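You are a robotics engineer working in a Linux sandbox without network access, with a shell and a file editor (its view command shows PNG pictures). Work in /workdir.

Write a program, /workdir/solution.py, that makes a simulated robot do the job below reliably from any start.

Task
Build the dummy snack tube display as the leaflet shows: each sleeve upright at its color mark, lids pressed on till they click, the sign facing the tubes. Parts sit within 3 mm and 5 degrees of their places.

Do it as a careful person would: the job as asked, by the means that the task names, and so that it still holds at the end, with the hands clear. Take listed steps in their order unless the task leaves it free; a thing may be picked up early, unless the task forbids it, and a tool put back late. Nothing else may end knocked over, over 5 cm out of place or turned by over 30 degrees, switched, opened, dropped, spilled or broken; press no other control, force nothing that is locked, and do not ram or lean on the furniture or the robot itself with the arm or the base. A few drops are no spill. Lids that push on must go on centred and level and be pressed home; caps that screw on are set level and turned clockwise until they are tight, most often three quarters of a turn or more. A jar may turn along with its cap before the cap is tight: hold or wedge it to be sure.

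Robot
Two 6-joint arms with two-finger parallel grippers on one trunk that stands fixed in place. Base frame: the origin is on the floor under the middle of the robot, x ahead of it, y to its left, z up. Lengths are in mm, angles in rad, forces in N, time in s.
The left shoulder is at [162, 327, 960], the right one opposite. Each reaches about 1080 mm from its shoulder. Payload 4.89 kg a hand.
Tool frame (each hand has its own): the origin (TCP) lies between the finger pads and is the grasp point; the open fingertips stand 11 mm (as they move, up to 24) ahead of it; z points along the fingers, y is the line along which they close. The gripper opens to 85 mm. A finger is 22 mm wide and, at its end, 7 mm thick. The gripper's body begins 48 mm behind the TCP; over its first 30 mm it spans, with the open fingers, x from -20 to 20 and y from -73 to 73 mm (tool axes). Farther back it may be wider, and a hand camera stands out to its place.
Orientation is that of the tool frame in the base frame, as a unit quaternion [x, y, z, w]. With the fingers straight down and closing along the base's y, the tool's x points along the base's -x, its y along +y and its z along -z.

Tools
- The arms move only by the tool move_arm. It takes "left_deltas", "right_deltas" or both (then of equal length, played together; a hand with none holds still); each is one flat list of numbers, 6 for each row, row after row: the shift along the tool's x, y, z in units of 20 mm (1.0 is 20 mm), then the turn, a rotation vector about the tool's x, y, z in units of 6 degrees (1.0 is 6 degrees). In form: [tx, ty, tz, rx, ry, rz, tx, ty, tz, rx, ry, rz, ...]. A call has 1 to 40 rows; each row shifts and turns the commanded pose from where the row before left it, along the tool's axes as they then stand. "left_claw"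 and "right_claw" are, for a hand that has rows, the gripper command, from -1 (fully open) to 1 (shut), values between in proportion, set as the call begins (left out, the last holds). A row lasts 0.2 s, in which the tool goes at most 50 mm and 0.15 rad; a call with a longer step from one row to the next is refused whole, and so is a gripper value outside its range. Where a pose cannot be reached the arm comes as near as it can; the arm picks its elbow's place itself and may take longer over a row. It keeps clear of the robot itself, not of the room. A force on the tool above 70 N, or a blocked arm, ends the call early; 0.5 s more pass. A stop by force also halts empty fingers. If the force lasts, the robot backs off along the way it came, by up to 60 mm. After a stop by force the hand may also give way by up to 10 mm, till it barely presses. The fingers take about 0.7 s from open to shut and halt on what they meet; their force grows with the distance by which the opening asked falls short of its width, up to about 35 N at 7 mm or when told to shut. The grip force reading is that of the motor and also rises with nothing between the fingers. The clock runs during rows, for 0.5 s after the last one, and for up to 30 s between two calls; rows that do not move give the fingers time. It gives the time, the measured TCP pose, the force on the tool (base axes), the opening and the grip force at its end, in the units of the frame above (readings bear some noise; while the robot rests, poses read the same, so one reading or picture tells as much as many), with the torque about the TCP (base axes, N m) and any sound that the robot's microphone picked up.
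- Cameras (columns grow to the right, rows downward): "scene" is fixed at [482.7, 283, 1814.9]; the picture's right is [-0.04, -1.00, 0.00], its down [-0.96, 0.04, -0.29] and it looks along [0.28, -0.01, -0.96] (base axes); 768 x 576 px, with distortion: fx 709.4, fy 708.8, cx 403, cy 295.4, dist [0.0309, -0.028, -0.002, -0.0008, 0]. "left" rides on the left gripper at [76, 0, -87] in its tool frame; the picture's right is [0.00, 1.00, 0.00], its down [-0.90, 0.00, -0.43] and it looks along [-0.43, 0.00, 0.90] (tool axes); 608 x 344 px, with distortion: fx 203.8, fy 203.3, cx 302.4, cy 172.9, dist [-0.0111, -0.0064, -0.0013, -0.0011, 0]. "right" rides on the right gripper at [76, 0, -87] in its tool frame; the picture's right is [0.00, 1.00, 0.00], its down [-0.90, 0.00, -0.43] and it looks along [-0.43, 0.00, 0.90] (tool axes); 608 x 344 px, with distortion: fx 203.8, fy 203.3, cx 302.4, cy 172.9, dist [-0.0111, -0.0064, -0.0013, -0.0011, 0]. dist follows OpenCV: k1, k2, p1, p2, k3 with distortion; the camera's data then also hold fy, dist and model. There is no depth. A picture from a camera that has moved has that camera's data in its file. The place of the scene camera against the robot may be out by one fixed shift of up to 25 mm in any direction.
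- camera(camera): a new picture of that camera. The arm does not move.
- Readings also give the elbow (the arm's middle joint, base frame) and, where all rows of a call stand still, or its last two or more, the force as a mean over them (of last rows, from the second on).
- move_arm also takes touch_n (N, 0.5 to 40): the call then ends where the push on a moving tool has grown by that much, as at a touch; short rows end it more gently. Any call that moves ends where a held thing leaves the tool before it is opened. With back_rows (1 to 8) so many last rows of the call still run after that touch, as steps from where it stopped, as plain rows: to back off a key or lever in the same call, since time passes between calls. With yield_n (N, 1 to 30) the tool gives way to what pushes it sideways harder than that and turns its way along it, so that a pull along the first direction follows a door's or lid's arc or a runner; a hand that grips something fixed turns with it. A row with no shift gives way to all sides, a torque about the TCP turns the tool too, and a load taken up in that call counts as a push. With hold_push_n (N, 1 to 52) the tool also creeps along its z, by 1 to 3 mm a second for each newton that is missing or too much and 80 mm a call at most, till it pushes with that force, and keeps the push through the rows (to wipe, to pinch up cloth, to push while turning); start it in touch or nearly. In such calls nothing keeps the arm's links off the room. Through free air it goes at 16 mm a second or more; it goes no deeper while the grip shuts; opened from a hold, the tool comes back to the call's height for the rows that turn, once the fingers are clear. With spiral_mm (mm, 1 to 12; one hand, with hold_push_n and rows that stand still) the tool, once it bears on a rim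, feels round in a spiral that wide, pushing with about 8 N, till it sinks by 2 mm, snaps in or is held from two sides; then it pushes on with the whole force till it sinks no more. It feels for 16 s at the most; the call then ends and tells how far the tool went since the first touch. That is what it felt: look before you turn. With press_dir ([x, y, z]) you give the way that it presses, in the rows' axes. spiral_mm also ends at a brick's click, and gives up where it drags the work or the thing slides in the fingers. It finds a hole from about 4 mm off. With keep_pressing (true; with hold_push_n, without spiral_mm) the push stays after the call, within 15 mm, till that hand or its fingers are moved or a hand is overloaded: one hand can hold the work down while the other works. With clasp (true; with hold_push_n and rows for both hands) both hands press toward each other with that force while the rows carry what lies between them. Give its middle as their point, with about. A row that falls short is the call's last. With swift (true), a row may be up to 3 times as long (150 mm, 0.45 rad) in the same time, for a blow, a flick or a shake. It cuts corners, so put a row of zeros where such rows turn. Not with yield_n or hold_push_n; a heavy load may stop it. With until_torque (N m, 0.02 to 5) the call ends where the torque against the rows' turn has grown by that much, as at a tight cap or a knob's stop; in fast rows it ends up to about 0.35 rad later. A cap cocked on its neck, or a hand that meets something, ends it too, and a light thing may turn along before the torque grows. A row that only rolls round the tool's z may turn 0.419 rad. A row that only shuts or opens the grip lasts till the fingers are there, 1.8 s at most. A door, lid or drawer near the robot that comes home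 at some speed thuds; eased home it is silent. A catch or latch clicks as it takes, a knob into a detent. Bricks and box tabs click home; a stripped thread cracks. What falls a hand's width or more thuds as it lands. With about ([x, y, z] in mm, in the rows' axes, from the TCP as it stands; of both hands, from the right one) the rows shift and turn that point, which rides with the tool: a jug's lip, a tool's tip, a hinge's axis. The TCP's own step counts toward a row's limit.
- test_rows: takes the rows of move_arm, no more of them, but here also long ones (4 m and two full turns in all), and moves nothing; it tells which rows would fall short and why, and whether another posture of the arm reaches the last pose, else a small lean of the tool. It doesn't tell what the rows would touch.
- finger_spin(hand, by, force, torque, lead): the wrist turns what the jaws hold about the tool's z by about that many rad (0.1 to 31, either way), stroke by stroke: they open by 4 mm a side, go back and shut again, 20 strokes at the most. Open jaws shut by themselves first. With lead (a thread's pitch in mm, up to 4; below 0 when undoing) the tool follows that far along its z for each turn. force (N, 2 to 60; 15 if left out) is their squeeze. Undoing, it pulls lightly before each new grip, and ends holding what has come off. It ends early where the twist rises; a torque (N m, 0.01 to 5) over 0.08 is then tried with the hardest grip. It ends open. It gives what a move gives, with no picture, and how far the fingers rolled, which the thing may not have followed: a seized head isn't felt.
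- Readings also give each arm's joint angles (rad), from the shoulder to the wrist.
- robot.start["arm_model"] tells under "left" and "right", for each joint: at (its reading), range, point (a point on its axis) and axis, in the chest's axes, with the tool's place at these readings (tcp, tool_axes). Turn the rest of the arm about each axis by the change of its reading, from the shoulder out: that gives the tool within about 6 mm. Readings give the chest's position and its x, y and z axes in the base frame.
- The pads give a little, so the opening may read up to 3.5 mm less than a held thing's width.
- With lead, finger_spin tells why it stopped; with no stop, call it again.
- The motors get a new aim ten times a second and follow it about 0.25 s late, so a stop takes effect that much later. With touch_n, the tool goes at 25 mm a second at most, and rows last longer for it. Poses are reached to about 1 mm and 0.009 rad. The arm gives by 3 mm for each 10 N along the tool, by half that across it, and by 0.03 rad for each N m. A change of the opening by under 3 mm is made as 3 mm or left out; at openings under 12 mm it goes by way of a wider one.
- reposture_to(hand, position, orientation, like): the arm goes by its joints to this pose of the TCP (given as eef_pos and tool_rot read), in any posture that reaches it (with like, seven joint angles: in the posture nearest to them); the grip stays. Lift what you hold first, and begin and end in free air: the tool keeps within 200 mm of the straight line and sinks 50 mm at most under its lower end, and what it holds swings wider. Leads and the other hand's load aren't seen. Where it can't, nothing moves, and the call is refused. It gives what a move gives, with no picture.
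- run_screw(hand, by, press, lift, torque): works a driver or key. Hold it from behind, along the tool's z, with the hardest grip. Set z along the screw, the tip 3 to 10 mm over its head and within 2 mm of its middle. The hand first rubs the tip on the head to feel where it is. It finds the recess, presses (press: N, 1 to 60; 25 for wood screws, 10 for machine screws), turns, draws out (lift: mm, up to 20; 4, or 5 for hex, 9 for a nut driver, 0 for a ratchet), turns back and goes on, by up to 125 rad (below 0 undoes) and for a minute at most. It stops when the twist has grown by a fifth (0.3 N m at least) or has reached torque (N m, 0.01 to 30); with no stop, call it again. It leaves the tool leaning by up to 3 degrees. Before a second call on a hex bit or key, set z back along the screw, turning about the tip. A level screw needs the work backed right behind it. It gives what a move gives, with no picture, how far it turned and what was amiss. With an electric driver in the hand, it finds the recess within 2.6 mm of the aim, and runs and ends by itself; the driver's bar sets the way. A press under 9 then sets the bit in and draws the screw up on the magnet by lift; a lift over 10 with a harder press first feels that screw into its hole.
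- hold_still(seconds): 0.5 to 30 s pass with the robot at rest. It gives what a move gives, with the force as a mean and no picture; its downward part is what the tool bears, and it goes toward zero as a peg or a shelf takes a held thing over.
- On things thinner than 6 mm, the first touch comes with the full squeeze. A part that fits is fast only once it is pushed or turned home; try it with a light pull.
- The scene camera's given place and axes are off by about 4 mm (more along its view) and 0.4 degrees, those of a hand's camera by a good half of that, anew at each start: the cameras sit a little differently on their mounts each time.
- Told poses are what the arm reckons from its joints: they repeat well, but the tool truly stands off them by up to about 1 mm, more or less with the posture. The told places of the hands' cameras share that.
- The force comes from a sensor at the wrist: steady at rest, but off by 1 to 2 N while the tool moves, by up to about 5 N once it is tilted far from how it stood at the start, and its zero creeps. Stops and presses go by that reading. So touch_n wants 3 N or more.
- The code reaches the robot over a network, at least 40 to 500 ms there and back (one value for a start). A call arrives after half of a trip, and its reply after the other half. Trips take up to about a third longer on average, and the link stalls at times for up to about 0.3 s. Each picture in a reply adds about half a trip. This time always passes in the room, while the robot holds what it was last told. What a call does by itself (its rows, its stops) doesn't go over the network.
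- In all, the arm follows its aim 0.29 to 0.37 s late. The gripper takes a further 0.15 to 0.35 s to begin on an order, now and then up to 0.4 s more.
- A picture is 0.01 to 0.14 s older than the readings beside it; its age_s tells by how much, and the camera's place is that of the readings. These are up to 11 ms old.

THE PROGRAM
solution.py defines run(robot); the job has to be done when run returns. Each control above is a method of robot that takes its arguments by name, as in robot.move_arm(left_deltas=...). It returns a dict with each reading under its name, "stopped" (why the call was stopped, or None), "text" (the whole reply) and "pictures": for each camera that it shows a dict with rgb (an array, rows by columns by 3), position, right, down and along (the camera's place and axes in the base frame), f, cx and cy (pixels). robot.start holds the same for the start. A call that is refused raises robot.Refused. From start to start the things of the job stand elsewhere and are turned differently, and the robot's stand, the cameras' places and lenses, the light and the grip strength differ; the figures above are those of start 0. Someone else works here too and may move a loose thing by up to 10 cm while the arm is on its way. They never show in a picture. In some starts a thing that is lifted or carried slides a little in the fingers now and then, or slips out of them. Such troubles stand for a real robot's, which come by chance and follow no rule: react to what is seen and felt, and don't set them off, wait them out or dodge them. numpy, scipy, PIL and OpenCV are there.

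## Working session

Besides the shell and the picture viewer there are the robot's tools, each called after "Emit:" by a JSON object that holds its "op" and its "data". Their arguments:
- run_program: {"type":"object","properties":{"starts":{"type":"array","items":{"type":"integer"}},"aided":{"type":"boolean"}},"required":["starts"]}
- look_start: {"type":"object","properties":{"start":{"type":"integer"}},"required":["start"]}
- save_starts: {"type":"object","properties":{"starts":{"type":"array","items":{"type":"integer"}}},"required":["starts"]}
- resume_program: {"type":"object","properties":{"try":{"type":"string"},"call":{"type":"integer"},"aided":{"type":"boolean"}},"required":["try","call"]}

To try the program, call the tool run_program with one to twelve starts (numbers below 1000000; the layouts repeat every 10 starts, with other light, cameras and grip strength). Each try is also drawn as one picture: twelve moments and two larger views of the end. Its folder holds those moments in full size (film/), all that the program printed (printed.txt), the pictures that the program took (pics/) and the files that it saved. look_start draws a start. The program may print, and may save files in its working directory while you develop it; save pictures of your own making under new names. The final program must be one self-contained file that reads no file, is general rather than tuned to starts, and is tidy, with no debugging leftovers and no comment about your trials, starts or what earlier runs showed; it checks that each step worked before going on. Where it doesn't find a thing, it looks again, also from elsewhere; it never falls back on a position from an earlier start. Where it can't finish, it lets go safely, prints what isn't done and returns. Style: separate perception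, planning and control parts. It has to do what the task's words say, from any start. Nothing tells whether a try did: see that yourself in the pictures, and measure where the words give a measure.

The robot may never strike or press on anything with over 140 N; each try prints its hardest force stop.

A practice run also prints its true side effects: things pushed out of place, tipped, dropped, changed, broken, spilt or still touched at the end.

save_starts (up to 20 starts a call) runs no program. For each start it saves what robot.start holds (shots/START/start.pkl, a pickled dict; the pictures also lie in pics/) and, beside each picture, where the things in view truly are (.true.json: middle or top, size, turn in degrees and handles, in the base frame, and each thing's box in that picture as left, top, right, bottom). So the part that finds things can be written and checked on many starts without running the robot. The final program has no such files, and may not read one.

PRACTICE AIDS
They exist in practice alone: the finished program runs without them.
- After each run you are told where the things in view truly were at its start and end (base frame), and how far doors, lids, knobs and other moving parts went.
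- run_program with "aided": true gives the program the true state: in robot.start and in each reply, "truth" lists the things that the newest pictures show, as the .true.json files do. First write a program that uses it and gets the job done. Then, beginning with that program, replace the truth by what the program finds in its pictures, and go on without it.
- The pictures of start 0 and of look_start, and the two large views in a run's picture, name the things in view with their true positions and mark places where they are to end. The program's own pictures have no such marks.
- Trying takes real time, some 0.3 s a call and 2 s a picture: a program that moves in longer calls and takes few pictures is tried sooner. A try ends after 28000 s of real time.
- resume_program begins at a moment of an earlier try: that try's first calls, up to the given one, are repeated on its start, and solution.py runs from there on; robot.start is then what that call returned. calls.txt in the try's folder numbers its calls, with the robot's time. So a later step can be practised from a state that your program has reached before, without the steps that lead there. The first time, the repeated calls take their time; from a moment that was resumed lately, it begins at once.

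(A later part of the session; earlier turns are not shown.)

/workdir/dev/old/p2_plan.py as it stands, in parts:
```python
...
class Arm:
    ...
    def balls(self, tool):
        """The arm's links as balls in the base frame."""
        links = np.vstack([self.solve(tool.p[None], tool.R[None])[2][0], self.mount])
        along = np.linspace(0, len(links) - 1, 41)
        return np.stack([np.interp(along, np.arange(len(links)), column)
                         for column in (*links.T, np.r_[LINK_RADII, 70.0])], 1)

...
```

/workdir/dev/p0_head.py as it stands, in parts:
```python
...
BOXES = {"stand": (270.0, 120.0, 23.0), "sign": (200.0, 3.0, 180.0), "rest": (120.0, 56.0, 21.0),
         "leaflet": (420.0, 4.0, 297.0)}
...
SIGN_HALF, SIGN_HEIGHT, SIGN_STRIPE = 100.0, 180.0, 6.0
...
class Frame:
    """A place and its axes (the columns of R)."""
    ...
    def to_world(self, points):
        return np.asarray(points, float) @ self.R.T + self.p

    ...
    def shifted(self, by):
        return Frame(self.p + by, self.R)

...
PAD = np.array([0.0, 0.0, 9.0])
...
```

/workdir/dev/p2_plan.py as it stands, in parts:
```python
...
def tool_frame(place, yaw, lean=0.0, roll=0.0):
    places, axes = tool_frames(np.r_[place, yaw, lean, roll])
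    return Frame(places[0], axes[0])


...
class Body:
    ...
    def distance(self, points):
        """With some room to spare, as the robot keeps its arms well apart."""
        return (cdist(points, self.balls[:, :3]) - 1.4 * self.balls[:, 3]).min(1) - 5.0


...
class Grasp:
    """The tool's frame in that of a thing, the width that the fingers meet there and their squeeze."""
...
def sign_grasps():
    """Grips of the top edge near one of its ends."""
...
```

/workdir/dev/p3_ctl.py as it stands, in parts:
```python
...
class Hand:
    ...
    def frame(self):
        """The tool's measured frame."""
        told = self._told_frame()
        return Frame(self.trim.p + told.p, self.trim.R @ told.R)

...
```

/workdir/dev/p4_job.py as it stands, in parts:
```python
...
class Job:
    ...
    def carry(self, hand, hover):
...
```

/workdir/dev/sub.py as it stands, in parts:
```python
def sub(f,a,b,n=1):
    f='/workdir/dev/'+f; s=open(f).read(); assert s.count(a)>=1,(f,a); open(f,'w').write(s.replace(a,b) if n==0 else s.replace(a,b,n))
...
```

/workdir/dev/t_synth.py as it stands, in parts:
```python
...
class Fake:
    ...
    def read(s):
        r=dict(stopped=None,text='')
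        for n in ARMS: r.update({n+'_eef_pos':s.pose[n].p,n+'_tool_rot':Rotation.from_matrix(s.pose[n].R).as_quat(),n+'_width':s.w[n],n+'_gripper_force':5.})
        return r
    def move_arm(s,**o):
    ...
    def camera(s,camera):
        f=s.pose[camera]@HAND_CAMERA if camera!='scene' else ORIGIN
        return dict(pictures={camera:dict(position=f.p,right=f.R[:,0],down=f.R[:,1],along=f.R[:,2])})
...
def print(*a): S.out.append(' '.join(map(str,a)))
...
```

```bash
cd /workdir; grep -n "SIGN" solution.py | head -60; grep -n "def measure_held_sign" -A60 solution.py
```

```text
33:SIGN_HALF, SIGN_HEIGHT, SIGN_STRIPE = 100.0, 180.0, 6.0
34:SIGN_SAG = 28.0     # how far the held sign can slide down between the pads before it is lost
551:    pieces = face_edges(eyes, spacing, "sign", -1, PINK, SIGN_STRIPE) + face_edges(eyes, spacing, "sign", 1, ANY_TINT)
552:    pieces += rectangle_edges(eyes, spacing, (0, 0), (SIGN_HALF, half), SIGN_HEIGHT, tint, (0, 2))
554:        foot = np.array([x * SIGN_HALF, y * half, 0])
555:        end = line_edge(eyes, 2 * spacing, foot, foot + SIGN_HEIGHT * UP, (0, y, 0), ANY_TINT, (x, 0, 0))
882:            return SIGN_HEIGHT + 40
1281:                  + [way * before.R[:, 2] for way in np.arange(8, -SIGN_SAG, -4) if way])
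1342:        ends = np.array([[-SIGN_HALF, 0, 0], [SIGN_HALF, 0, 0]])
1347:        return self.slot().to_local(self.sign.frame.to_world(SIGN_HEIGHT * UP))[1] / 2
1462:        points = np.r_[grid(np.linspace(-96, 96, 13), [0], (4 - SIGN_SAG, 4)),
1769:    spare = 9 + SIGN_SAG * (thing.kind == "sign")
1987:SIGN_TILT = math.radians(5)     # within its plane, so that one corner finds the slot first
1988:SIGN_INSET = 6.0                # of that corner from its place along the slot
1989:SIGN_ASIDE = -8.0               # across the slot, where that corner can be set on the stand's top
1990:SIGN_OPENING = 40.0
2000:        tool = tool.shifted(np.array([end * offset, 0, SIGN_HEIGHT - 17]) - tool.R @ PAD)
2010:    return np.array([math.copysign(SIGN_HALF, grasp_frame.to_world(PAD)[0]), 0.0, 0.0])
2023:    return slot.turned(end * SIGN_TILT * slot.R[:, 1], slot.to_world(corner)).shifted(
2024:        slot.R @ [-end * SIGN_INSET, across, SLOT_DEPTH + height])
2029:    return sign_entry(slot, near_corner(grasp_frame), SIGN_ASIDE, SIGN_SAG + 6) @ grasp_frame
2035:    return planner.costs(choices, hand_balls(SIGN_OPENING), 6.0) + [grasp.cost for grasp in grasps]
2053:    moves = [Move(sign, grasp, SIGN_OPENING, hover, cost) for grasp, hover, cost in zip(grasps, hovers, costs)]
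2059:    bodies = (np.array([arm.body(tool, SIGN_OPENING) for tool in tools]) for arm, tools in sides)
2076:        meeting = standing(*place + (SIGN_SAG + 10) * UP, yaw)
2082:        for end in (-SIGN_HALF, SIGN_HALF):
2089:                moves.append(Move(sign, grasps[firsts][best], SIGN_OPENING, hovers[best], costs[best]))
2281:SIGN_HOPS = (0.0, 0.5, -0.5, 1.0, -1.0, 1.6, -1.6, 2.2, -2.2)      # across the slot
2282:SIGN_BITE = 7.0     # how deep the sign's first corner goes before the rest follows
2824:            self.line_up_sign(corner, SIGN_ASIDE, height)
2825:            sag = self.lower_sign(corner, height + SIGN_SAG, 1.5)
2838:        for number, across in enumerate(SIGN_HOPS):
2842:            height = self.lower_sign(corner, 3.0 + SIGN_BITE, 1.0)
2843:            if height < 2.5 - SIGN_BITE:
2851:        error = corner + (press, 0, SLOT_DEPTH - SIGN_BITE) - slot.to_local(self.track_held().to_world(corner))
2855:        hand.shift(-(SLOT_DEPTH - SIGN_BITE + 3) * UP, step=2.0, touch_n=5)
2864:        self.go(hand, backed(upright, 55), SIGN_OPENING)
1276:    def measure_held_sign(self, view, tool):
1277-        """The same for the sign. Held off its middle, it is much more likely to turn than to slide."""
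1278-        before, pads = tool @ self.grip, tool @ Frame(PAD)
1279-        sighting = Sighting(view, "sign", view.depth_of(self.things()), self.stand, aloft=True)
1280-        slides = ([way * before.R[:, 0] for way in (0, -8, -4, 4, 8)]
1281-                  + [way * before.R[:, 2] for way in np.arange(8, -SIGN_SAG, -4) if way])
1282-
1283-        def fitted(angle, slide):
1284-            frame, fit = refit([sighting], before.turned(angle * tool.R[:, 1], pads.p).shifted(slide), pads,
1285-                               [0.7, 0.8, 0.7, 0.003, 0.015 if angle else 0.004, 0.003, 0.3], (2.5, 2.0, 1.5, 1.5))
1286-            doubt = 0.08 * bool(angle) + 0.3 * abs(angle) + 0.17 * slide.any()
1287-            return fit.match * (fit.count > 40) - doubt, frame
1288-
1289-        tries = [fitted(angle, slide) for angle in np.radians(np.arange(-15, 16, 1.5)) for slide in slides]
1290-        score, frame = max(tries, key=lambda fit: fit[0])
1291-        if score > max(fitted(0.0, slides[0])[0], 0.25):
1292-            self.grip = between_pads(tool.inverse() @ frame)
1293-        self.held.frame = tool @ self.grip
1294-
1295-    def measure_placed(self, view, part, index):
1296-        """Fits a part that has just been let go at a pocket. Tells whether it is seen in its place.
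1297-
1298-        Glare may wash out most of a weight's edges against the white stand.
1299-        """
1300-        depth = view.depth_of([thing for thing in self.things([part])
1301-                               if np.linalg.norm((thing.frame.p - part.frame.p)[:2]) > 20])
1302-        slack, least = (0.4, 0.15) if part.kind == "weight" else (1.5, 0.3)
1303-        frame, fit = refit([Sighting(view, part.kind, depth)], part.frame, Frame(part.centre),
1304-                           [slack, slack, slack / 2, 0, 0, 0, 0.3], (3.5, 2.0, 1.5, 1.5))
1305-        part.frame = frame
1306-        return (min(edge_scores(view, part.kind, frame.p[None], frame.R, depth)[0][0], fit.match) > least
1307-                and np.linalg.norm(frame.p - self.pocket(index) - SHAPES[part.kind].seat * UP) < 4.0)
1308-
1309-    def measure_sign(self, views):
1310-        """Fits the upright sign to some views, turning its frame round if it faces the other way."""
1311-        sign = self.sign
1312-        depths = [view.depth_of(self.things([sign])) for view in views]
1313-        points = grid(np.linspace(-85, 85, 8), [0], np.linspace(30, 170, 6))
1314-        redness = 0.0
1315-        for view, depth, side in [(*pair, side) for pair in zip(views, depths) for side in (-1, 1)]:
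1316-            pixels = facing_pixels(view, sign.frame, points, np.array([0, side, 0]), depth, 0.2)
1317-            redness -= side * (view.at(view.colors["red"], pixels).sum() - 0.25 * len(pixels))
1318-        frame = sign.frame if redness >= 0 else sign.frame @ standing(0, 0, 0, np.pi)
1319-        sightings = [Sighting(view, "sign", depth, self.stand) for view, depth in zip(views, depths)]
1320-        slack = sign.error + 2
1321-        reaches = (12.0, 8.0, 5.0, 3.0, 2.0, 1.5) if slack > 4 else (4.0, 2.5, 1.5)
1322-        tries = [refit(sightings, frame.turned(lean * frame.R[:, 0], frame.p), frame,
1323-                       [slack, slack, slack / 4, 0.04, slack / 400, slack / 150, 0], reaches)
1324-                 for lean in (0.0, 0.018, -0.018, 0.036, -0.036, 0.054, -0.054)]
1325-        frame, fit = max(tries, key=lambda pair: pair[1].match)
1326-        if abs(redness) < 4 or fit.match < 0.35 or fit.count < 60:
1327-            return False
1328-        sign.frame, sign.error, sign.sure = frame, 1.0, True
1329-        return True
1330-
1331-    def sign_is_gone(self, view):
1332-        """Whether a view shows that the sign is no longer where it was measured."""
1333-        sighting, frame = Sighting(view, "sign", view.depth_of(self.things([self.sign])), self.stand), self.sign.frame
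1334-        fit = refit([sighting], frame, frame, [1.5, 1.5, 0.5, 0.005, 0.002, 0.005, 0.3], (4.0, 2.0, 1.5))[1]
1335-        return fit.count > 30 and fit.match < 0.42
1336-
```

```bash
cd /workdir; sed -n 1760,1772p solution.py; sed -n 1984,2280p solution.py; ls -dt tries/* runs/* 2>/dev/null | head; ls /workdir; cat dev/resume.py | head -60; cat dev/build.sh
```

```text
    spare = arm.solve(above.p[None], above.R[None])[0][0]
    return above if spare > 2 else backed(pick, height / max(-pick.R[2, 2], 0.3))


def clear_height(world, thing):
    """How far a thing has to go up to be free of what it stands on, in or around."""
    under = [other for other in itertools.chain(*world.stacks) if math.dist(other.centre[:2], thing.centre[:2]) < 25]
    if thing.kind == "sign":
        under = [other for other in (world.rest, world.stand) if other and other.distance(thing.frame.p) < 10]
    spare = 9 + SIGN_SAG * (thing.kind == "sign")
    return max([LIFT] + [other.surface()[:, 2].max() - thing.surface()[:, 2].min() + spare for other in under])



# ---- moving the sign

SIGN_TILT = math.radians(5)     # within its plane, so that one corner finds the slot first
SIGN_INSET = 6.0                # of that corner from its place along the slot
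SIGN_ASIDE = -8.0               # across the slot, where that corner can be set on the stand's top
SIGN_OPENING = 40.0
STEADYING_OPENING = 24.0
STEADYING_SPAN = (-13.0, 20.0)  # of the strokes, across the slot


def sign_grasps():
    """Grips of the top edge near one of its ends."""
    grasps, sign, balls = [], Thing("sign", ORIGIN), hand_balls(3.0)
    for end, offset, facing, degrees in itertools.product((-1, 1), (70, 86, 50, 25), (1, -1), range(-60, 61, 10)):
        tool = tool_frame(np.zeros(3), 0.0 if end * facing > 0 else np.pi, math.radians(degrees))
        tool = tool.shifted(np.array([end * offset, 0, SIGN_HEIGHT - 17]) - tool.R @ PAD)
        body = tool.carry(balls[balls[:, 2] < -55])
        if (sign.distance(body[:, :3]) - body[:, 3]).min() > 8:
            cost = 0.4 * abs(degrees) + 0.3 * abs(offset - 70) + 8 * (facing < 0)
            grasps.append(Grasp(tool, BOXES["sign"][1], BOXES["sign"][1], cost))
    return grasps


def near_corner(grasp_frame):
    """The sign's lower corner at the end at which it is gripped, in its own frame."""
    return np.array([math.copysign(SIGN_HALF, grasp_frame.to_world(PAD)[0]), 0.0, 0.0])


def slipped(grip, sag, droop):
    """The sign's frame in the tool's once its near corner has sunk by the sag, and the far one by the droop more."""
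    corner = near_corner(grip.inverse())
    turned = grip.turned(-droop / (2 * corner[0]) * grip.R[:, 1], PAD)
    return turned.shifted(((grip.to_world(corner) - turned.to_world(corner)) @ grip.R[:, 2] - sag) * grip.R[:, 2])


def sign_entry(slot, corner, across, height):
    """The sign's frame, tilted, with a corner over the slot or beside it, at a height above the stand."""
    end = np.sign(corner[0])
    return slot.turned(end * SIGN_TILT * slot.R[:, 1], slot.to_world(corner)).shifted(
        slot.R @ [-end * SIGN_INSET, across, SLOT_DEPTH + height])


def sign_hover(slot, grasp_frame):
    """The tool's frame to which the sign is carried."""
    return sign_entry(slot, near_corner(grasp_frame), SIGN_ASIDE, SIGN_SAG + 6) @ grasp_frame


def sign_taking_costs(planner, frame, grasps, rise):
    picks = [frame @ grasp.frame for grasp in grasps]
    choices = [[pick, backed(pick, 50), lift_pose(planner.arm, pick, rise)] for pick in picks]
    return planner.costs(choices, hand_balls(SIGN_OPENING), 6.0) + [grasp.cost for grasp in grasps]


def slotting_costs(planner, grasps):
    """The tool's frames over the slot, and what it costs to put the sign into it, for each grasp."""
    slot = planner.world.slot()
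    shifts = [12 * UP] + [across * slot.R[:, 1] for across in STEADYING_SPAN]
    choices = [[sign_hover(slot, grasp.frame), backed(slot @ grasp.frame, 50)]
               + [slot.shifted(shift) @ grasp.frame for shift in shifts] for grasp in grasps]
    return [choice[0] for choice in choices], planner.costs(choices, hand_balls(STEADYING_OPENING), 5.0)


def plan_sign(planner):
    """A move that takes the upright sign from where it is to over the slot, or None."""
    sign, grasps = planner.world.sign, sign_grasps()
    planner = planner.without(sign)
    hovers, costs = slotting_costs(planner.alone(), grasps)
    costs += sign_taking_costs(planner, sign.frame, grasps, clear_height(planner.world, sign))
    moves = [Move(sign, grasp, SIGN_OPENING, hover, cost) for grasp, hover, cost in zip(grasps, hovers, costs)]
    return first_with_way(planner.alone(), moves)


def arm_gaps(*sides):
    """For two (arm, tool frames): the gap between the arms at each pair of their frames."""
    bodies = (np.array([arm.body(tool, SIGN_OPENING) for tool in tools]) for arm, tools in sides)
    firsts, lasts = (balls[:, balls[0, :, 3] > 20] for balls in bodies)
    balls = lasts.reshape(-1, 4)
    gaps = [Body(first).distance(balls[:, :3]) - 1.4 * balls[:, 3] for first in firsts]
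    return np.reshape(gaps, (len(firsts), len(lasts), -1)).min(2)


def plan_handover(giver, taker):
    """The giver's move that brings the sign to where the taker can grip its other end, or None."""
    world, sign = giver.world, giver.world.sign
    giver, taker = giver.without(sign), taker.alone().without(sign)
    grasps = np.array([grasp for grasp in sign_grasps() if abs(grasp.frame.to_world(PAD)[0]) > 60])
    ends = np.array([near_corner(grasp.frame)[0] for grasp in grasps])
    first_costs = sign_taking_costs(giver, sign.frame, grasps, clear_height(world, sign))
    last_costs = slotting_costs(taker, grasps)[1]
    moves = []
    for place, yaw in itertools.product(free_places(world, sign, (giver.arm, taker.arm), 30.0), YAWS[::2]):
        meeting = standing(*place + (SIGN_SAG + 10) * UP, yaw)
        room = min(thing.distance(meeting.carry(part_balls("sign"))[:, :3]).min() for thing in world.things([sign]))
        if room < 25:
            continue
        giving = first_costs + sign_taking_costs(giver, meeting, grasps, 0.0) + max(70 - room, 0)
        taking = last_costs + sign_taking_costs(taker, meeting, grasps, LIFT)
        for end in (-SIGN_HALF, SIGN_HALF):
            firsts, lasts = np.isfinite(giving) & (ends == end), np.isfinite(taking) & (ends != end)
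            if firsts.any() and lasts.any():
                hovers, picks = ([meeting @ grasp.frame for grasp in grasps[some]] for some in (firsts, lasts))
                gaps = arm_gaps((giver.arm, hovers), (taker.arm, picks))
                costs = giving[firsts] + np.where(gaps > 25, taking[lasts], np.inf).min(1)
                best = costs.argmin()
                moves.append(Move(sign, grasps[firsts][best], SIGN_OPENING, hovers[best], costs[best]))
    return first_with_way(giver, moves)


def steadying_strokes(slot, tool, opening):
    """For open fingers astride the sign in its slot: where to go across the slot, and how far a row.

    The slot has play, in which the sign may lean either way. One finger tips it back as far as it
    goes, which brings its foot to the front wall; the other then slowly raises it to that wall.
    """
    gap = (opening - BOXES["sign"][1]) / 2
    tips = slot.to_local(tool.to_world(grid((-11, 11), [0], [fingertip_reach(opening)])))
    back, front = gap + 0.45 + (tips[:, 2].min() - SLOT_DEPTH) * math.radians(3.3), -gap - 1.3
    return [(back - 3, 1.5), (back, 1.0), (back - 3, 1.0), (front + 13, 3.0), (front + 7, 1.0), (front, 0.5),
            (front + 2, 0.5), (0.0, 3.0)]


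# ======================================================================================
# Control
# ======================================================================================

class Trouble(Exception):
    """A step did not go as planned."""


class Lost(Trouble):
    """The held part has left the fingers."""


class Hand:
    """Moves one hand and keeps its readings.

    Rows count from the commanded pose, which the robot doesn't tell; the aim keeps track of it.
    The camera's told place is steadier than the told tool pose, so each picture trims the latter.
    """

    def __init__(self, rig, name):
        self.rig, self.name = rig, name
        self.arm = Arm(name, rig.robot.start)
        self.trim, self.falls_short = ORIGIN, False
        self.aim = self.frame
        mount = self.frame.inverse() @ camera_frame(rig.robot.start["pictures"][name])
        usual = np.linalg.norm(mount.p - HAND_CAMERA.p) < 3 and angle_between(mount, HAND_CAMERA) < 0.01
        self.mount = HAND_CAMERA if usual else mount

    def _reading(self, key):
        return self.rig.readings[f"{self.name}_{key}"]

    def _told_frame(self):
        axes = Rotation.from_quat(self._reading("tool_rot")).as_matrix()
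        return Frame(np.array(self._reading("eef_pos"), float), axes)

    @property
    def frame(self):
        """The tool's measured frame."""
        told = self._told_frame()
        return Frame(self.trim.p + told.p, self.trim.R @ told.R)

    @property
    def yaw(self):
        return tool_pose(self.aim)[3]

    @property
    def down(self):
        """The way down in the tool's axes."""
        return [float(value) for value in -self.aim.R[2]]

    @property
    def opening(self):
        return float(self._reading("width"))

    @property
    def grip_force(self):
        return float(self._reading("gripper_force"))

    @property
    def body(self):
        return self.arm.body(self.frame, self.opening)

    def picture(self):
        picture = self.rig.picture(self.name)
        seen, told = camera_frame(picture) @ self.mount.inverse(), self._told_frame()
        self.trim = Frame(seen.p - told.p, seen.R @ told.R.T)
        if not self.falls_short:
            twist = Rotation.from_matrix(seen.R @ self.aim.R.T).as_rotvec()
            play = np.linalg.norm(twist) < 0.02     # the joints' play evens out over several pictures
            self.aim = Frame(seen.p, turn((0.15 if play else 1.0) * twist) @ self.aim.R)
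        return picture

    def _call(self, rows, **options):
        """Why the call was stopped, if it was."""
        options[f"{self.name}_deltas"] = [float(value) for value in np.ravel(rows)]
        try:
            self.rig.move(**options)
        except self.rig.robot.Refused as refusal:
            return f"a move was refused: {refusal}"
        self.falls_short = "out of reach" in self.rig.readings["text"]
        return self.rig.readings["stopped"]

    def follow(self, frames, rest=0, opening=None, **options):
        """Runs through tool frames, one a row, then rests for some rows.

        Tells whether the touch that was asked for ended it. Any other stop is trouble.
        """
        rows = []
        for frame in frames:
            step = self.aim.inverse() @ frame
            rows.append(np.r_[step.p / 20, Rotation.from_matrix(step.R).as_rotvec() / math.radians(6)])
            self.aim = frame
        rows += [np.zeros(6)] * rest
        if opening is not None:
            options[f"{self.name}_claw"] = float(np.clip(1 - opening / 42.5, -1, 1))
        for first in range(0, len(rows), 40):
            stopped = self._call(rows[first:first + 40], **options)
            if stopped:
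                turned = angle_between(self.aim, self.frame) > 0.02
                self.aim = self.frame if turned else Frame(self.frame.p, self.aim.R)
                if "as much as was asked" in stopped:
                    return True
                raise (Lost if "left the tool" in stopped else Trouble)(stopped)
        return False

    def line(self, *goals, step=20.0, **options):
        """Goes straight to one tool frame after the other."""
        frames = []
        for start, goal in zip((self.aim, *goals), goals):
            spin = Rotation.from_matrix(start.R.T @ goal.R).as_rotvec()
            count = max(1, math.ceil(max(np.linalg.norm(goal.p - start.p), 200 * np.linalg.norm(spin)) / step))
            frames += [Frame(start.p + share * (goal.p - start.p), start.R @ turn(share * spin))
                       for share in np.arange(1, count + 1) / count]
        return self.follow(frames, **options)

    def shift(self, by, **options):
        return self.line(self.aim.shifted(by), **options)

    def grip(self, opening):
        """Sets the fingers' opening and waits for them."""
        self.follow([], rest=3, opening=opening)
        return self.opening

    def holds(self, width):
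        return max(width - 7, width / 3) < self.opening < width + 3 and self.grip_force > 0.6

    def take_hold(self, grasp):
        self.grip(grasp.width - grasp.squeeze)
        return self.holds(grasp.width)

    def back_off(self, distance=60.0):
        self.line(backed(self.aim, distance), step=15.0, rest=2)
        if self.falls_short:
            self.line(self.frame, rest=2)

    def press_down(self, force):
        """Presses straight down and eases off again, giving way sideways so that nothing is dragged."""
        for push in (force, 1.5):
            self.follow([], rest=6, hold_push_n=push, yield_n=1.5, press_dir=self.down)
        self.aim = self.frame

    def wipe(self, shift, force):
        """Goes along while it presses down."""
        self.shift(shift, step=3.0, rest=2, hold_push_n=force, press_dir=self.down)
        self.aim = Frame(self.frame.p, self.aim.R)


class Rig:
    """The robot: its newest readings, what it has heard and its two hands."""

    def __init__(self, robot):
        self.robot, self.readings = robot, robot.start
        self.hands = [Hand(self, name) for name in ("left", "right")]
        self.snaps = 0

    def move(self, **options):
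        self.readings = self.robot.move_arm(**options)
        self.snaps += any("heard" in line and ("snap" in line or "click" in line)
                          for line in self.readings["text"].splitlines())

    def picture(self, camera):
        return self.robot.camera(camera=camera)["pictures"][camera]


# ======================================================================================
# The job
# ======================================================================================

ATTEMPTS = 10       # at a step; three times as many at the chores that follow other steps
CHORES = ("getting clear", "checking the stand", "examining a part")
CALIBRATION_VIEWS = ((0.0, 0.0, 260), (0.0, 0.25, 215), (0.8, 0.0, 195), (1.6, 0.0, 240), (2.5, 0.0, 205),
                     (0.0, -0.4, 215), (-1.6, -0.4, 215), (-1.6, 0.0, 240))     # yaw, lean, distance
FEW_VIEWS = ((0.0, 0.3, 280), (1.6, 0.0, 280), (-1.6, 0.0, 280))
HOPS = [np.zeros(3)] * 2 + [radius * heading(angle) for radius, count in ((1.4, 6), (2.8, 8))
                            for angle in np.arange(count) * 2 * np.pi / count]
runs/067_start127
runs/066_start127
runs/066_start126
runs/066_start124
runs/066_start122
runs/066_start129
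runs/066_start125
runs/066_start128
runs/066_start121
runs/066_start120
bak
dev
pics
runs
shots
solution.py
start0
tmp
import sys,pickle,glob,os
d=sorted(glob.glob(f'/workdir/runs/{sys.argv[1]}*'))[0]; S=pickle.load(open(d+'/steps.pkl','rb'))
s=S[int(sys.argv[2])] if sys.argv[2].lstrip('-').isdigit() else [s for s in S if s[1] and sys.argv[2] in s[1]][0]
os.system('sh /workdir/dev/build.sh dbg.py '+' '.join(sys.argv[3:]))
open('/workdir/solution.py','a').write(f'\nRESUME = {s!r}\n'); print('try',os.path.basename(d),'call',s[0],s[1])
cd /workdir/dev
cat p0_head.py p1_see.py p1_world.py p2_plan.py p3_ctl.py p4_job.py > ../solution.py
for f in "$@"; do cat $f >> ../solution.py; done
python3 -c "import ast;ast.parse(open('/workdir/solution.py').read())" && (python3 -m pyflakes ../solution.py 2>/dev/null | head)
```

```bash
cd /workdir; ls runs/066_start127 runs/067_start127; sed -n 262,300p runs/066_start127/calls.txt | cut -c1-220; cat runs/067_start127/printed.txt | tail -30; cat dev/x_sag.py | head -40
```

```text
runs/066_start127:
calls.txt
film
film.png
pics
printed.txt
solution.py

runs/067_start127:
calls.txt
film
film.png
pics
printed.txt
solution.py
262 540.0 s move_arm
263 540.0 s camera
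264 541.8 s move_arm
265 543.4 s move_arm
266 545.3 s move_arm
267 547.2 s move_arm
268 548.9 s move_arm
269 553.9 s move_arm
270 554.0 s camera
271 556.6 s move_arm
272 556.6 s camera
273 562.6 s move_arm
274 562.6 s camera
275 566.2 s move_arm
276 566.3 s camera
277 567.5 s move_arm
278 569.6 s move_arm
279 569.6 s camera
280 572.6 s move_arm
281 576.1 s move_arm
282 577.9 s move_arm
283 579.8 s move_arm
284 582.7 s move_arm
285 582.7 s camera
286 587.9 s move_arm
287 588.0 s camera
288 598.6 s move_arm
289 598.6 s camera
290 614.9 s move_arm
291 614.9 s camera
292 621.8 s move_arm
293 621.9 s camera
294 631.0 s move_arm
295 631.0 s camera
296 646.3 s move_arm
297 646.4 s camera
298 652.6 s move_arm
299 652.7 s camera
300 662.2 s move_arm
{'time_s': 572.6, 'right_eef_pos': [560.3, -739.5, 969.8], 'right_contact_force': [-1.0, -0.8, -0.9], 'right_width': 2.8, 'right_gripper_force': 25.2, 'stopped': None}
[('display sign', [514.0, -693.0, 861.0], 138.0, 2), ('sign rest', [512.0, -688.0, 750.0], -132.0, 0)]
573.8 2.8 24.8 [-1.2, -0.8, -0.9] None
[('display sign', [514.0, -693.0, 861.0], 137.0, 2), ('sign rest', [512.0, -688.0, 750.0], -132.0, 0)]
575.0 2.8 25.3 [-1.1, -0.8, -0.8] None
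[('display sign', [514.0, -693.0, 861.0], 137.0, 2), ('sign rest', [512.0, -688.0, 750.0], -132.0, 0)]
576.2 2.8 25.2 [-1.1, -0.7, -0.8] None
[('display sign', [514.0, -693.0, 861.0], 137.0, 2), ('sign rest', [512.0, -688.0, 750.0], -132.0, 0)]
577.4 2.8 24.7 [-1.2, -0.8, -1.0] None
[('display sign', [514.0, -693.0, 861.0], 137.0, 2), ('sign rest', [512.0, -688.0, 750.0], -132.0, 0)]
578.6 2.8 25.0 [-0.9, -0.9, -0.9] None
[('display sign', [514.0, -693.0, 861.0], 137.0, 2), ('sign rest', [512.0, -688.0, 750.0], -132.0, 0)]
579.8 2.8 24.6 [-1.0, -0.8, -0.8] None

_find0 = Job.find_sign_in_hand
_mhs0 = World.measure_held_sign
def _find(job, corner):
    if not hasattr(D, 'sagged'):
        rng = np.random.default_rng(int(job.rig.robot.start['pictures']['scene']['f'] * 1000))
        D.sagged = rng.uniform(0, 12) * (rng.random() < 0.5); D.blind = rng.random() < 0.8; droop = rng.uniform(4, 28)
        job.world.grip = slipped(job.world.grip, -D.sagged, -droop)
        print('INJECT sag', round(D.sagged, 1), 'droop', round(droop, 1), 'blind', D.blind)
        if D.blind: World.measure_held_sign = lambda *a: None
    return _find0(job, corner)
Job.find_sign_in_hand = _find
```

```bash
cd /workdir; cat runs/067_start127/solution.py | head -30
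cat > solution.py <<'E'
import numpy as np
from scipy.spatial.transform import Rotation
def show(r):
    print({k: r[k] for k in ('time_s','right_eef_pos','right_contact_force','right_width','right_gripper_force','stopped')})
    print([(t.get('name'), t.get('middle') or t.get('top'), t.get('turn'), t.get('tilt')) for t in r.get('truth', []) if 'sign' in str(t.get('name'))])
def run(robot):
    r = robot.start; R = Rotation.from_quat(r['right_tool_rot']).as_matrix(); print(R.round(2)); show(r)
    def go(d, n, rest=0, **k):
        row = list(R.T @ np.array(d, float) / n / 20) + [0, 0, 0]
        return robot.move_arm(right_deltas=[float(v) for v in row * n + [0] * 6 * rest], **k)
    show(go([0, 0, -15], 3, 1))
    show(go([0, 0, 0], 3, right_claw=1.0))
    r = robot.camera(camera='right'); show(r); print([t for t in r.get('truth', []) if 'sign' in str(t)])
    show(go([0, 0, 68], 10))
    for _ in range(3):
        show(go([0, 0, 0], 3))
        r = robot.camera(camera='scene'); print([t for t in r.get('truth', []) if 'display sign' in str(t)])
    show(go([0, 0, 30], 2))
    show(go([0, 200, 0], 10, 2))
    for c in ('scene', 'right'):
        r = robot.camera(camera=c); print([t for t in r.get('truth', []) if 'display sign' in str(t)])
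E
cp solution.py tmp/deep_test.txt
cd dev; mkdir -p ../tmp/dev067; cp p*.py ../tmp/dev067/; grep -n "SIGN_HEIGHT - 17" -B4 -A6 p2_plan.py; cat t_sgn.py | head -40
```

```text
def run(robot):
    s = robot.start
    print({k: s[k] for k in ('time_s','right_eef_pos','right_contact_force','right_width','right_gripper_force','stopped') if k in s})
    for _ in range(6):
        r = robot.camera(camera='right')
        print([(t['name'], t['centre'], t.get('yaw'), t.get('tilt')) for t in r.get('truth', []) if 'sign' in t['name']])
        r = robot.hold_still(seconds=0.5)
        print(r['time_s'], r['right_width'], r['right_gripper_force'], r['right_contact_force'], r['stopped'])
649-    """Grips of the top edge near one of its ends."""
650-    grasps, sign, balls = [], Thing("sign", ORIGIN), hand_balls(3.0)
651-    for end, offset, facing, degrees in itertools.product((-1, 1), (70, 86, 50, 25), (1, -1), range(-60, 61, 10)):
652-        tool = tool_frame(np.zeros(3), 0.0 if end * facing > 0 else np.pi, math.radians(degrees))
653:        tool = tool.shifted(np.array([end * offset, 0, SIGN_HEIGHT - 17]) - tool.R @ PAD)
654-        body = tool.carry(balls[balls[:, 2] < -55])
655-        if (sign.distance(body[:, :3]) - body[:, 3]).min() > 8:
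656-            cost = 0.4 * abs(degrees) + 0.3 * abs(offset - 70) + 8 * (facing < 0)
657-            grasps.append(Grasp(tool, BOXES["sign"][1], BOXES["sign"][1], cost))
658-    return grasps
659-
"""sign step only, on synthetic layouts with the tubes already built; sign turned more widely"""
import t_synth as T, builtins
from t_synth import *
_lay=T.layout
def lay(seed):
    L=_lay(seed); r=np.random.default_rng(seed+7)
    for k in range(100):
        f=standing(*(L['rest'].frame.p[:2]+r.uniform(-20,20,2)),740.,L['rest'].frame.yaw+r.uniform(-.5,.5))
        s=Thing('sign',f.shifted(5*UP))
        if min(t.distance(s.surface()).min() for t in (L['stand'],L['leaflet']) if t)>40: L['rest'].frame=f; L['sign'].frame=s.frame; break
    return L
T.layout=lay
def add(j,kind):
    w=j.world; part,index=pairings(w,kind)[0]; part.frame=standing(*w.seat(index,kind)); w.loose.remove(part); w.stacks[index].append(part); j.pressed.add(index)
Job.add_part=add
def one2(s): return T.one(s)
if __name__=='__main__':
    from multiprocessing import Pool
    seeds=range(int(sys.argv[1]),int(sys.argv[2])) if len(sys.argv)==3 else map(int,sys.argv[2:])
    with Pool(2) as p:
        for r in p.imap_unordered(one2,seeds): builtins.print(r,flush=True)
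```

Emit:
{"op": "resume_program", "data": {"try": "066_start127", "call": 277, "aided": true}}

```text
start 127: the program crashed; ended at 571 s after 3 calls; force stops 0; side effects: tubes sign is still touched; picture: runs/068_start127/film.png
truly, at the start (base frame, mm): display stand middle [849.0, -453.0, 751.0], turned -98.0 degrees; ballast weight middle [751.0, -673.0, 754.0], turned 38.0 degrees; wooden core middle [608.0, -425.0, 781.0], turned 50.0 degrees; green sleeve middle [1053.0, -161.0, 783.0], turned 81.0 degrees; ballast weight middle [709.0, -306.0, 754.0], turned -92.0 degrees; wooden core middle [789.0, -208.0, 781.0], turned 12.0 degrees; pink sleeve middle [938.0, -234.0, 783.0], turned -98.0 degrees; ballast weight middle [475.0, -781.0, 754.0], turned -132.0 degrees; wooden core middle [1079.0, -256.0, 781.0], turned 105.0 degrees; blue sleeve middle [890.0, -134.0, 783.0], turned -68.0 degrees; display sign middle [510.0, -690.0, 835.0], turned 137.0 degrees; tube lid middle [542.0, -522.0, 747.0], turned -70.0 degrees; tube lid middle [632.0, -603.0, 747.0], turned 138.0 degrees; tube lid middle [786.0, -767.0, 747.0], turned 162.0 degrees; sign rest middle [512.0, -687.0, 750.0], turned -133.0 degrees
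truly, at the end (base frame, mm): display stand middle [849.0, -453.0, 751.0], turned -98.0 degrees; ballast weight middle [824.0, -538.0, 772.0], turned 38.0 degrees; wooden core middle [824.0, -538.0, 808.0], turned 49.0 degrees; green sleeve middle [848.0, -366.0, 810.0], turned 130.0 degrees; ballast weight middle [836.0, -452.0, 772.0], turned -92.0 degrees; pink sleeve middle [835.0, -452.0, 810.0], turned -98.0 degrees; ballast weight middle [848.0, -365.0, 772.0], turned -131.0 degrees; wooden core middle [848.0, -365.0, 808.0], turned 165.0 degrees; blue sleeve middle [823.0, -537.0, 810.0], turned -71.0 degrees; display sign middle [510.0, -690.0, 835.0], turned 137.0 degrees; tube lid middle [823.0, -537.0, 848.0], turned -71.0 degrees; tube lid middle [835.0, -452.0, 848.0], turned 138.0 degrees; tube lid middle [848.0, -366.0, 848.0], turned 172.0 degrees; sign rest middle [512.0, -688.0, 750.0], turned -133.0 degrees; mold panel middle [316.0, -911.0, 773.0], turned -45.0 degrees; mold panel middle [291.0, -937.0, 773.0], turned -45.0 degrees
[[-0.73  0.68  0.03]
 [ 0.68  0.73  0.02]
 [-0.    0.03 -1.  ]]
{'time_s': 567.5, 'right_eef_pos': [560.3, -739.5, 916.5], 'right_contact_force': [-0.5, -0.9, 0.4], 'right_width': 40.0, 'right_gripper_force': 0.0, 'stopped': None}
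[('display sign', None, None, 2), ('sign rest', None, None, 0)]
{'time_s': 569.0, 'right_eef_pos': [560.1, -739.3, 901.8], 'right_contact_force': [-0.5, -0.5, 0.3], 'right_width': 40.0, 'right_gripper_force': 0.0, 'stopped': None}
[('display sign', None, None, 2), ('sign rest', None, None, 0)]
{'time_s': 571.1, 'right_eef_pos': [560.2, -739.2, 901.8], 'right_contact_force': [-0.6, -0.3, 0.7], 'right_width': 2.8, 'right_gripper_force': 25.3, 'stopped': None}
[('display sign', None, None, 2), ('sign rest', None, None, 0)]
Traceback (most recent call last):
  File "solution.py", line 13, in run
    r = robot.camera(camera='right'); show(r); print([t for t in r.get('truth', []) if 'sign' in str(t)])
                                      ~~~~^^^
  File "solution.py", line 4, in show
    print({k: r[k] for k in ('time_s','right_eef_pos','right_contact_force','right_width','right_gripper_force','stopped')})
              ~^^^
KeyError: 'time_s'
```

```bash
cd /workdir; cat > solution.py <<'E'
import numpy as np
from scipy.spatial.transform import Rotation
def show(r):
    print({k: r.get(k) for k in ('time_s','right_eef_pos','right_width','right_gripper_force','stopped') if k in r},
          [(t['centre'], t.get('yaw'), t.get('tilt')) for t in r.get('truth', []) if 'display sign' in t['name']])
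def run(robot):
    r = robot.start; R = Rotation.from_quat(r['right_tool_rot']).as_matrix(); show(r)
    def go(d, n, rest=0, **k):
        row = list(R.T @ np.array(d, float) / n / 20) + [0, 0, 0]
        return robot.move_arm(right_deltas=[float(v) for v in row * n + [0] * 6 * rest], **k)
    show(go([0, 0, -15], 3, 1))
    show(go([0, 0, 0], 3, right_claw=1.0))
    show(robot.camera(camera='right'))
    show(go([0, 0, 68], 10))
    for _ in range(2):
        show(robot.camera(camera='right'))
        show(go([0, 0, 0], 3))
    show(go([0, 0, 60], 3))
    show(go([0, 200, 0], 10, 2))
    show(robot.camera(camera='right'))
    show(go([100, 0, 0], 5, 2))
    show(robot.camera(camera='right'))
E
```

```text
(no output)
```

Emit:
{"op": "resume_program", "data": {"try": "066_start127", "call": 277, "aided": true}}

```text
start 127: the program ran to its end; ended at 584 s after 13 calls; force stops 0; side effects: tubes sign is still touched; picture: runs/069_start127/film.png
truly, at the start (base frame, mm): display stand middle [849.0, -453.0, 751.0], turned -98.0 degrees; ballast weight middle [751.0, -673.0, 754.0], turned 38.0 degrees; wooden core middle [608.0, -425.0, 781.0], turned 50.0 degrees; green sleeve middle [1053.0, -161.0, 783.0], turned 81.0 degrees; ballast weight middle [709.0, -306.0, 754.0], turned -92.0 degrees; wooden core middle [789.0, -208.0, 781.0], turned 12.0 degrees; pink sleeve middle [938.0, -234.0, 783.0], turned -98.0 degrees; ballast weight middle [475.0, -781.0, 754.0], turned -132.0 degrees; wooden core middle [1079.0, -256.0, 781.0], turned 105.0 degrees; blue sleeve middle [890.0, -134.0, 783.0], turned -68.0 degrees; display sign middle [510.0, -690.0, 835.0], turned 137.0 degrees; tube lid middle [542.0, -522.0, 747.0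], turned -70.0 degrees; tube lid middle [632.0, -603.0, 747.0], turned 138.0 degrees; tube lid middle [786.0, -767.0, 747.0], turned 162.0 degrees; sign rest middle [512.0, -687.0, 750.0], turned -133.0 degrees
truly, at the end (base frame, mm): display stand middle [849.0, -453.0, 751.0], turned -98.0 degrees; ballast weight middle [824.0, -538.0, 772.0], turned 38.0 degrees; green sleeve middle [848.0, -366.0, 810.0], turned 130.0 degrees; ballast weight middle [836.0, -452.0, 772.0], turned -92.0 degrees; pink sleeve middle [835.0, -452.0, 810.0], turned -98.0 degrees; ballast weight middle [848.0, -365.0, 772.0], turned -131.0 degrees; blue sleeve middle [823.0, -537.0, 810.0], turned -71.0 degrees; display sign middle [609.0, -490.0, 964.0], turned 137.0 degrees; tube lid middle [823.0, -537.0, 848.0], turned -71.0 degrees; tube lid middle [835.0, -452.0, 848.0], turned 138.0 degrees; tube lid middle [848.0, -366.0, 848.0], turned 172.0 degrees; sign rest middle [512.0, -688.0, 750.0], turned -133.0 degrees
{'time_s': 567.5, 'right_eef_pos': [560.3, -739.5, 916.5], 'right_width': 40.0, 'right_gripper_force': 0.0, 'stopped': None} [([510.0, -690.0, 835.0], 137.0, 2)]
{'time_s': 569.0, 'right_eef_pos': [560.1, -739.3, 901.8], 'right_width': 40.0, 'right_gripper_force': 0.0, 'stopped': None} [([510.0, -690.0, 835.0], 137.0, 2)]
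{'time_s': 571.1, 'right_eef_pos': [560.2, -739.2, 901.8], 'right_width': 2.8, 'right_gripper_force': 25.3, 'stopped': None} [([510.0, -690.0, 835.0], 137.0, 2)]
{'stopped': None} [([510.0, -690.0, 835.0], 137.0, 2)]
{'time_s': 573.9, 'right_eef_pos': [559.9, -739.7, 969.7], 'right_width': 2.8, 'right_gripper_force': 24.9, 'stopped': None} [([509.0, -690.0, 903.0], 138.0, 2)]
{'stopped': None} [([509.0, -690.0, 903.0], 138.0, 2)]
{'time_s': 575.3, 'right_eef_pos': [559.8, -739.7, 969.6], 'right_width': 2.8, 'right_gripper_force': 24.4, 'stopped': None} [([509.0, -690.0, 903.0], 137.0, 2)]
{'stopped': None} [([509.0, -690.0, 903.0], 137.0, 2)]
{'time_s': 576.8, 'right_eef_pos': [559.8, -739.7, 969.6], 'right_width': 2.8, 'right_gripper_force': 25.1, 'stopped': None} [([509.0, -690.0, 903.0], 137.0, 2)]
{'time_s': 578.0, 'right_eef_pos': [559.7, -739.4, 1030.1], 'right_width': 2.8, 'right_gripper_force': 24.7, 'stopped': None} [([509.0, -690.0, 964.0], 138.0, 2)]
{'time_s': 581.1, 'right_eef_pos': [559.3, -540.3, 1031.0], 'right_width': 2.8, 'right_gripper_force': 25.4, 'stopped': None} [([509.0, -491.0, 965.0], 137.0, 2)]
{'stopped': None} [([509.0, -491.0, 965.0], 137.0, 2)]
{'time_s': 583.4, 'right_eef_pos': [659.4, -539.8, 1030.2], 'right_width': 2.8, 'right_gripper_force': 25.3, 'stopped': None} [([609.0, -490.0, 964.0], 137.0, 2)]
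{'stopped': None} [([609.0, -490.0, 964.0], 137.0, 2)]
```

```bash
cd /workdir; python3 - <<'E'
s=open('solution.py').read()
s=s.replace("[0, 0, -15], 3, 1","[0, 0, -0.01], 3, 1").replace("for _ in range(2)","for _ in range(1)")
s=s[:s.index("    show(go([100, 0, 0]")]
open('solution.py','w').write(s)
E
cd dev; python3 - <<'E'
from sub import *
sub('p2_plan.py','''    """Grips of the top edge near one of its ends."""
''','''    """Grips of the top edge near one of its ends, each as deep as the hand allows, since the sign may slide."""
''')
sub('p2_plan.py','''        tool = tool_frame(np.zeros(3), 0.0 if end * facing > 0 else np.pi, math.radians(degrees))
        tool = tool.shifted(np.array([end * offset, 0, SIGN_HEIGHT - 17]) - tool.R @ PAD)
        body = tool.carry(balls[balls[:, 2] < -55])
        if (sign.distance(body[:, :3]) - body[:, 3]).min() > 8:
            cost = 0.4 * abs(degrees) + 0.3 * abs(offset - 70) + 8 * (facing < 0)
            grasps.append(Grasp(tool, BOXES["sign"][1], BOXES["sign"][1], cost))
''','''        axes = tool_frame(np.zeros(3), 0.0 if end * facing > 0 else np.pi, math.radians(degrees)).R
        for depth in SIGN_DEPTHS:
            tool = Frame(np.array([end * offset, 0, SIGN_HEIGHT - depth]) - axes @ PAD, axes)
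            body = tool.carry(balls[balls[:, 2] < -55])
            if (sign.distance(body[:, :3]) - body[:, 3]).min() > 8:
                cost = 0.4 * abs(degrees) + 0.3 * abs(offset - 70) + 8 * (facing < 0) + SIGN_DEPTHS[0] - depth
                grasps.append(Grasp(tool, BOXES["sign"][1], BOXES["sign"][1], cost))
                break
''')
sub('p2_plan.py','''SIGN_OPENING = 40.0
''','''SIGN_DEPTHS = (31, 24, 17)      # of the pads' middle under the sign's top edge
SIGN_OPENING = 40.0
''')
E
cat lib.py | head -20; cat p0_head.py p1_see.py p1_world.py p2_plan.py p3_ctl.py p4_job.py > ../tmp/new.py; cd ../tmp; python3 - <<'E'
from new import *
for g in sign_grasps():
    p=g.frame.to_world(PAD)
    if p[0]>0: print(round(p[0]), round(180-p[2]), round(math.degrees(math.asin(g.frame.R[0,2]))), round(g.frame.R[0,0],1), round(g.cost), end=' | ')
E
```

```text
import sys,pickle,json,glob
sys.path.insert(0,'/workdir/dev')
from logs import load
from mont import mont
for _f in ('p0_head','p1_see','p1_world','p2_plan'):
    exec(compile(open(f'/workdir/dev/{_f}.py').read(),_f,'exec'),globals())
np.set_printoptions(precision=2,suppress=True,linewidth=200)
def small(v): return Frame(np.array(v[:3],float),turn(v[3:6]))
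def tcp(r,name): return Frame(np.array(r[name+'_eef_pos'],float),Rotation.from_quat(r[name+'_tool_rot']).as_matrix())
def mkview(e,corr=Frame(np.zeros(3))):
    v=View(e['pic'],corr if isinstance(corr,Calibration) else Calibration(0.,corr))
    if e['cam']!='scene':
        b=hand_balls(e['readings'][e['cam']+'_width']); b[:,:3]=tcp(e['readings'],e['cam']).to_world(b[:,:3]); v.mask_robot(b)
    return v
def truth_things(T):
    out=[]
    for t in T:
        n=t['name']; c=t['centre']; y=math.radians(t['yaw']); z=t['foot_top_z'][0]
        if n=='display stand': out.append(Thing('stand',standing(c[0],c[1],740,y)))
        elif n=='display sign': out.append(Thing('sign',standing(c[0],c[1],z,y)))
70 31 -60 -0.5 24 | 70 31 -50 -0.6 20 | 70 31 -40 -0.8 16 | 70 31 -30 -0.9 12 | 70 31 -20 -0.9 8 | 70 31 -10 -1.0 4 | 70 31 0 -1.0 0 | 70 31 10 -1.0 4 | 70 31 20 -0.9 8 | 70 17 30 -0.9 26 | 70 24 40 0.8 31 | 70 31 30 0.9 20 | 70 31 20 0.9 16 | 70 31 10 1.0 12 | 70 31 0 1.0 8 | 70 31 -10 1.0 12 | 70 31 -20 0.9 16 | 70 31 -30 0.9 20 | 70 31 -40 0.8 24 | 70 31 -50 0.6 28 | 70 31 -60 0.5 32 | 86 31 -60 -0.5 29 | 86 31 -50 -0.6 25 | 86 31 -40 -0.8 21 | 86 31 -30 -0.9 17 | 86 31 -20 -0.9 13 | 86 31 -10 -1.0 9 | 86 31 0 -1.0 5 | 86 31 10 -1.0 9 | 86 31 20 -0.9 13 | 86 17 30 -0.9 31 | 86 24 40 0.8 36 | 86 31 30 0.9 25 | 86 31 20 0.9 21 | 86 31 10 1.0 17 | 86 31 0 1.0 13 | 86 31 -10 1.0 17 | 86 31 -20 0.9 21 | 86 31 -30 0.9 25 | 86 31 -40 0.8 29 | 86 31 -50 0.6 33 | 86 31 -60 0.5 37 | 50 17 -60 -0.5 44 | 50 17 -50 -0.6 40 | 50 24 -40 -0.8 29 | 50 31 -30 -0.9 18 | 50 31 -20 -0.9 14 | 50 31 -10 -1.0 10 | 50 31 0 -1.0 6 | 50 31 10 -1.0 10 | 50 31 20 -0.9 14 | 50 17 30 -0.9 32 | 50 24 40 0.8 37 | 50 31 30 0.9 26 | 50 31 20 0.9 22 | 50 31 10 1.0 18 | 50 31 0 1.0 14 | 50 31 -10 1.0 18 | 50 31 -20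 0.9 22 | 50 31 -30 0.9 26 | 50 24 -40 0.8 37 | 50 17 -50 0.6 48 | 50 17 -60 0.5 52 | 25 17 -50 -0.6 48 | 25 24 -40 -0.8 36 | 25 31 -30 -0.9 26 | 25 31 -20 -0.9 22 | 25 31 -10 -1.0 18 | 25 31 0 -1.0 14 | 25 31 10 -1.0 18 | 25 31 20 -0.9 22 | 25 17 30 -0.9 40 | 25 24 40 0.8 44 | 25 31 30 0.9 34 | 25 31 20 0.9 30 | 25 31 10 1.0 26 | 25 31 0 1.0 22 | 25 31 -10 1.0 26 | 25 31 -20 0.9 30 | 25 31 -30 0.9 34 | 25 24 -40 0.8 44 | 25 17 -50 0.6 56 | 
```

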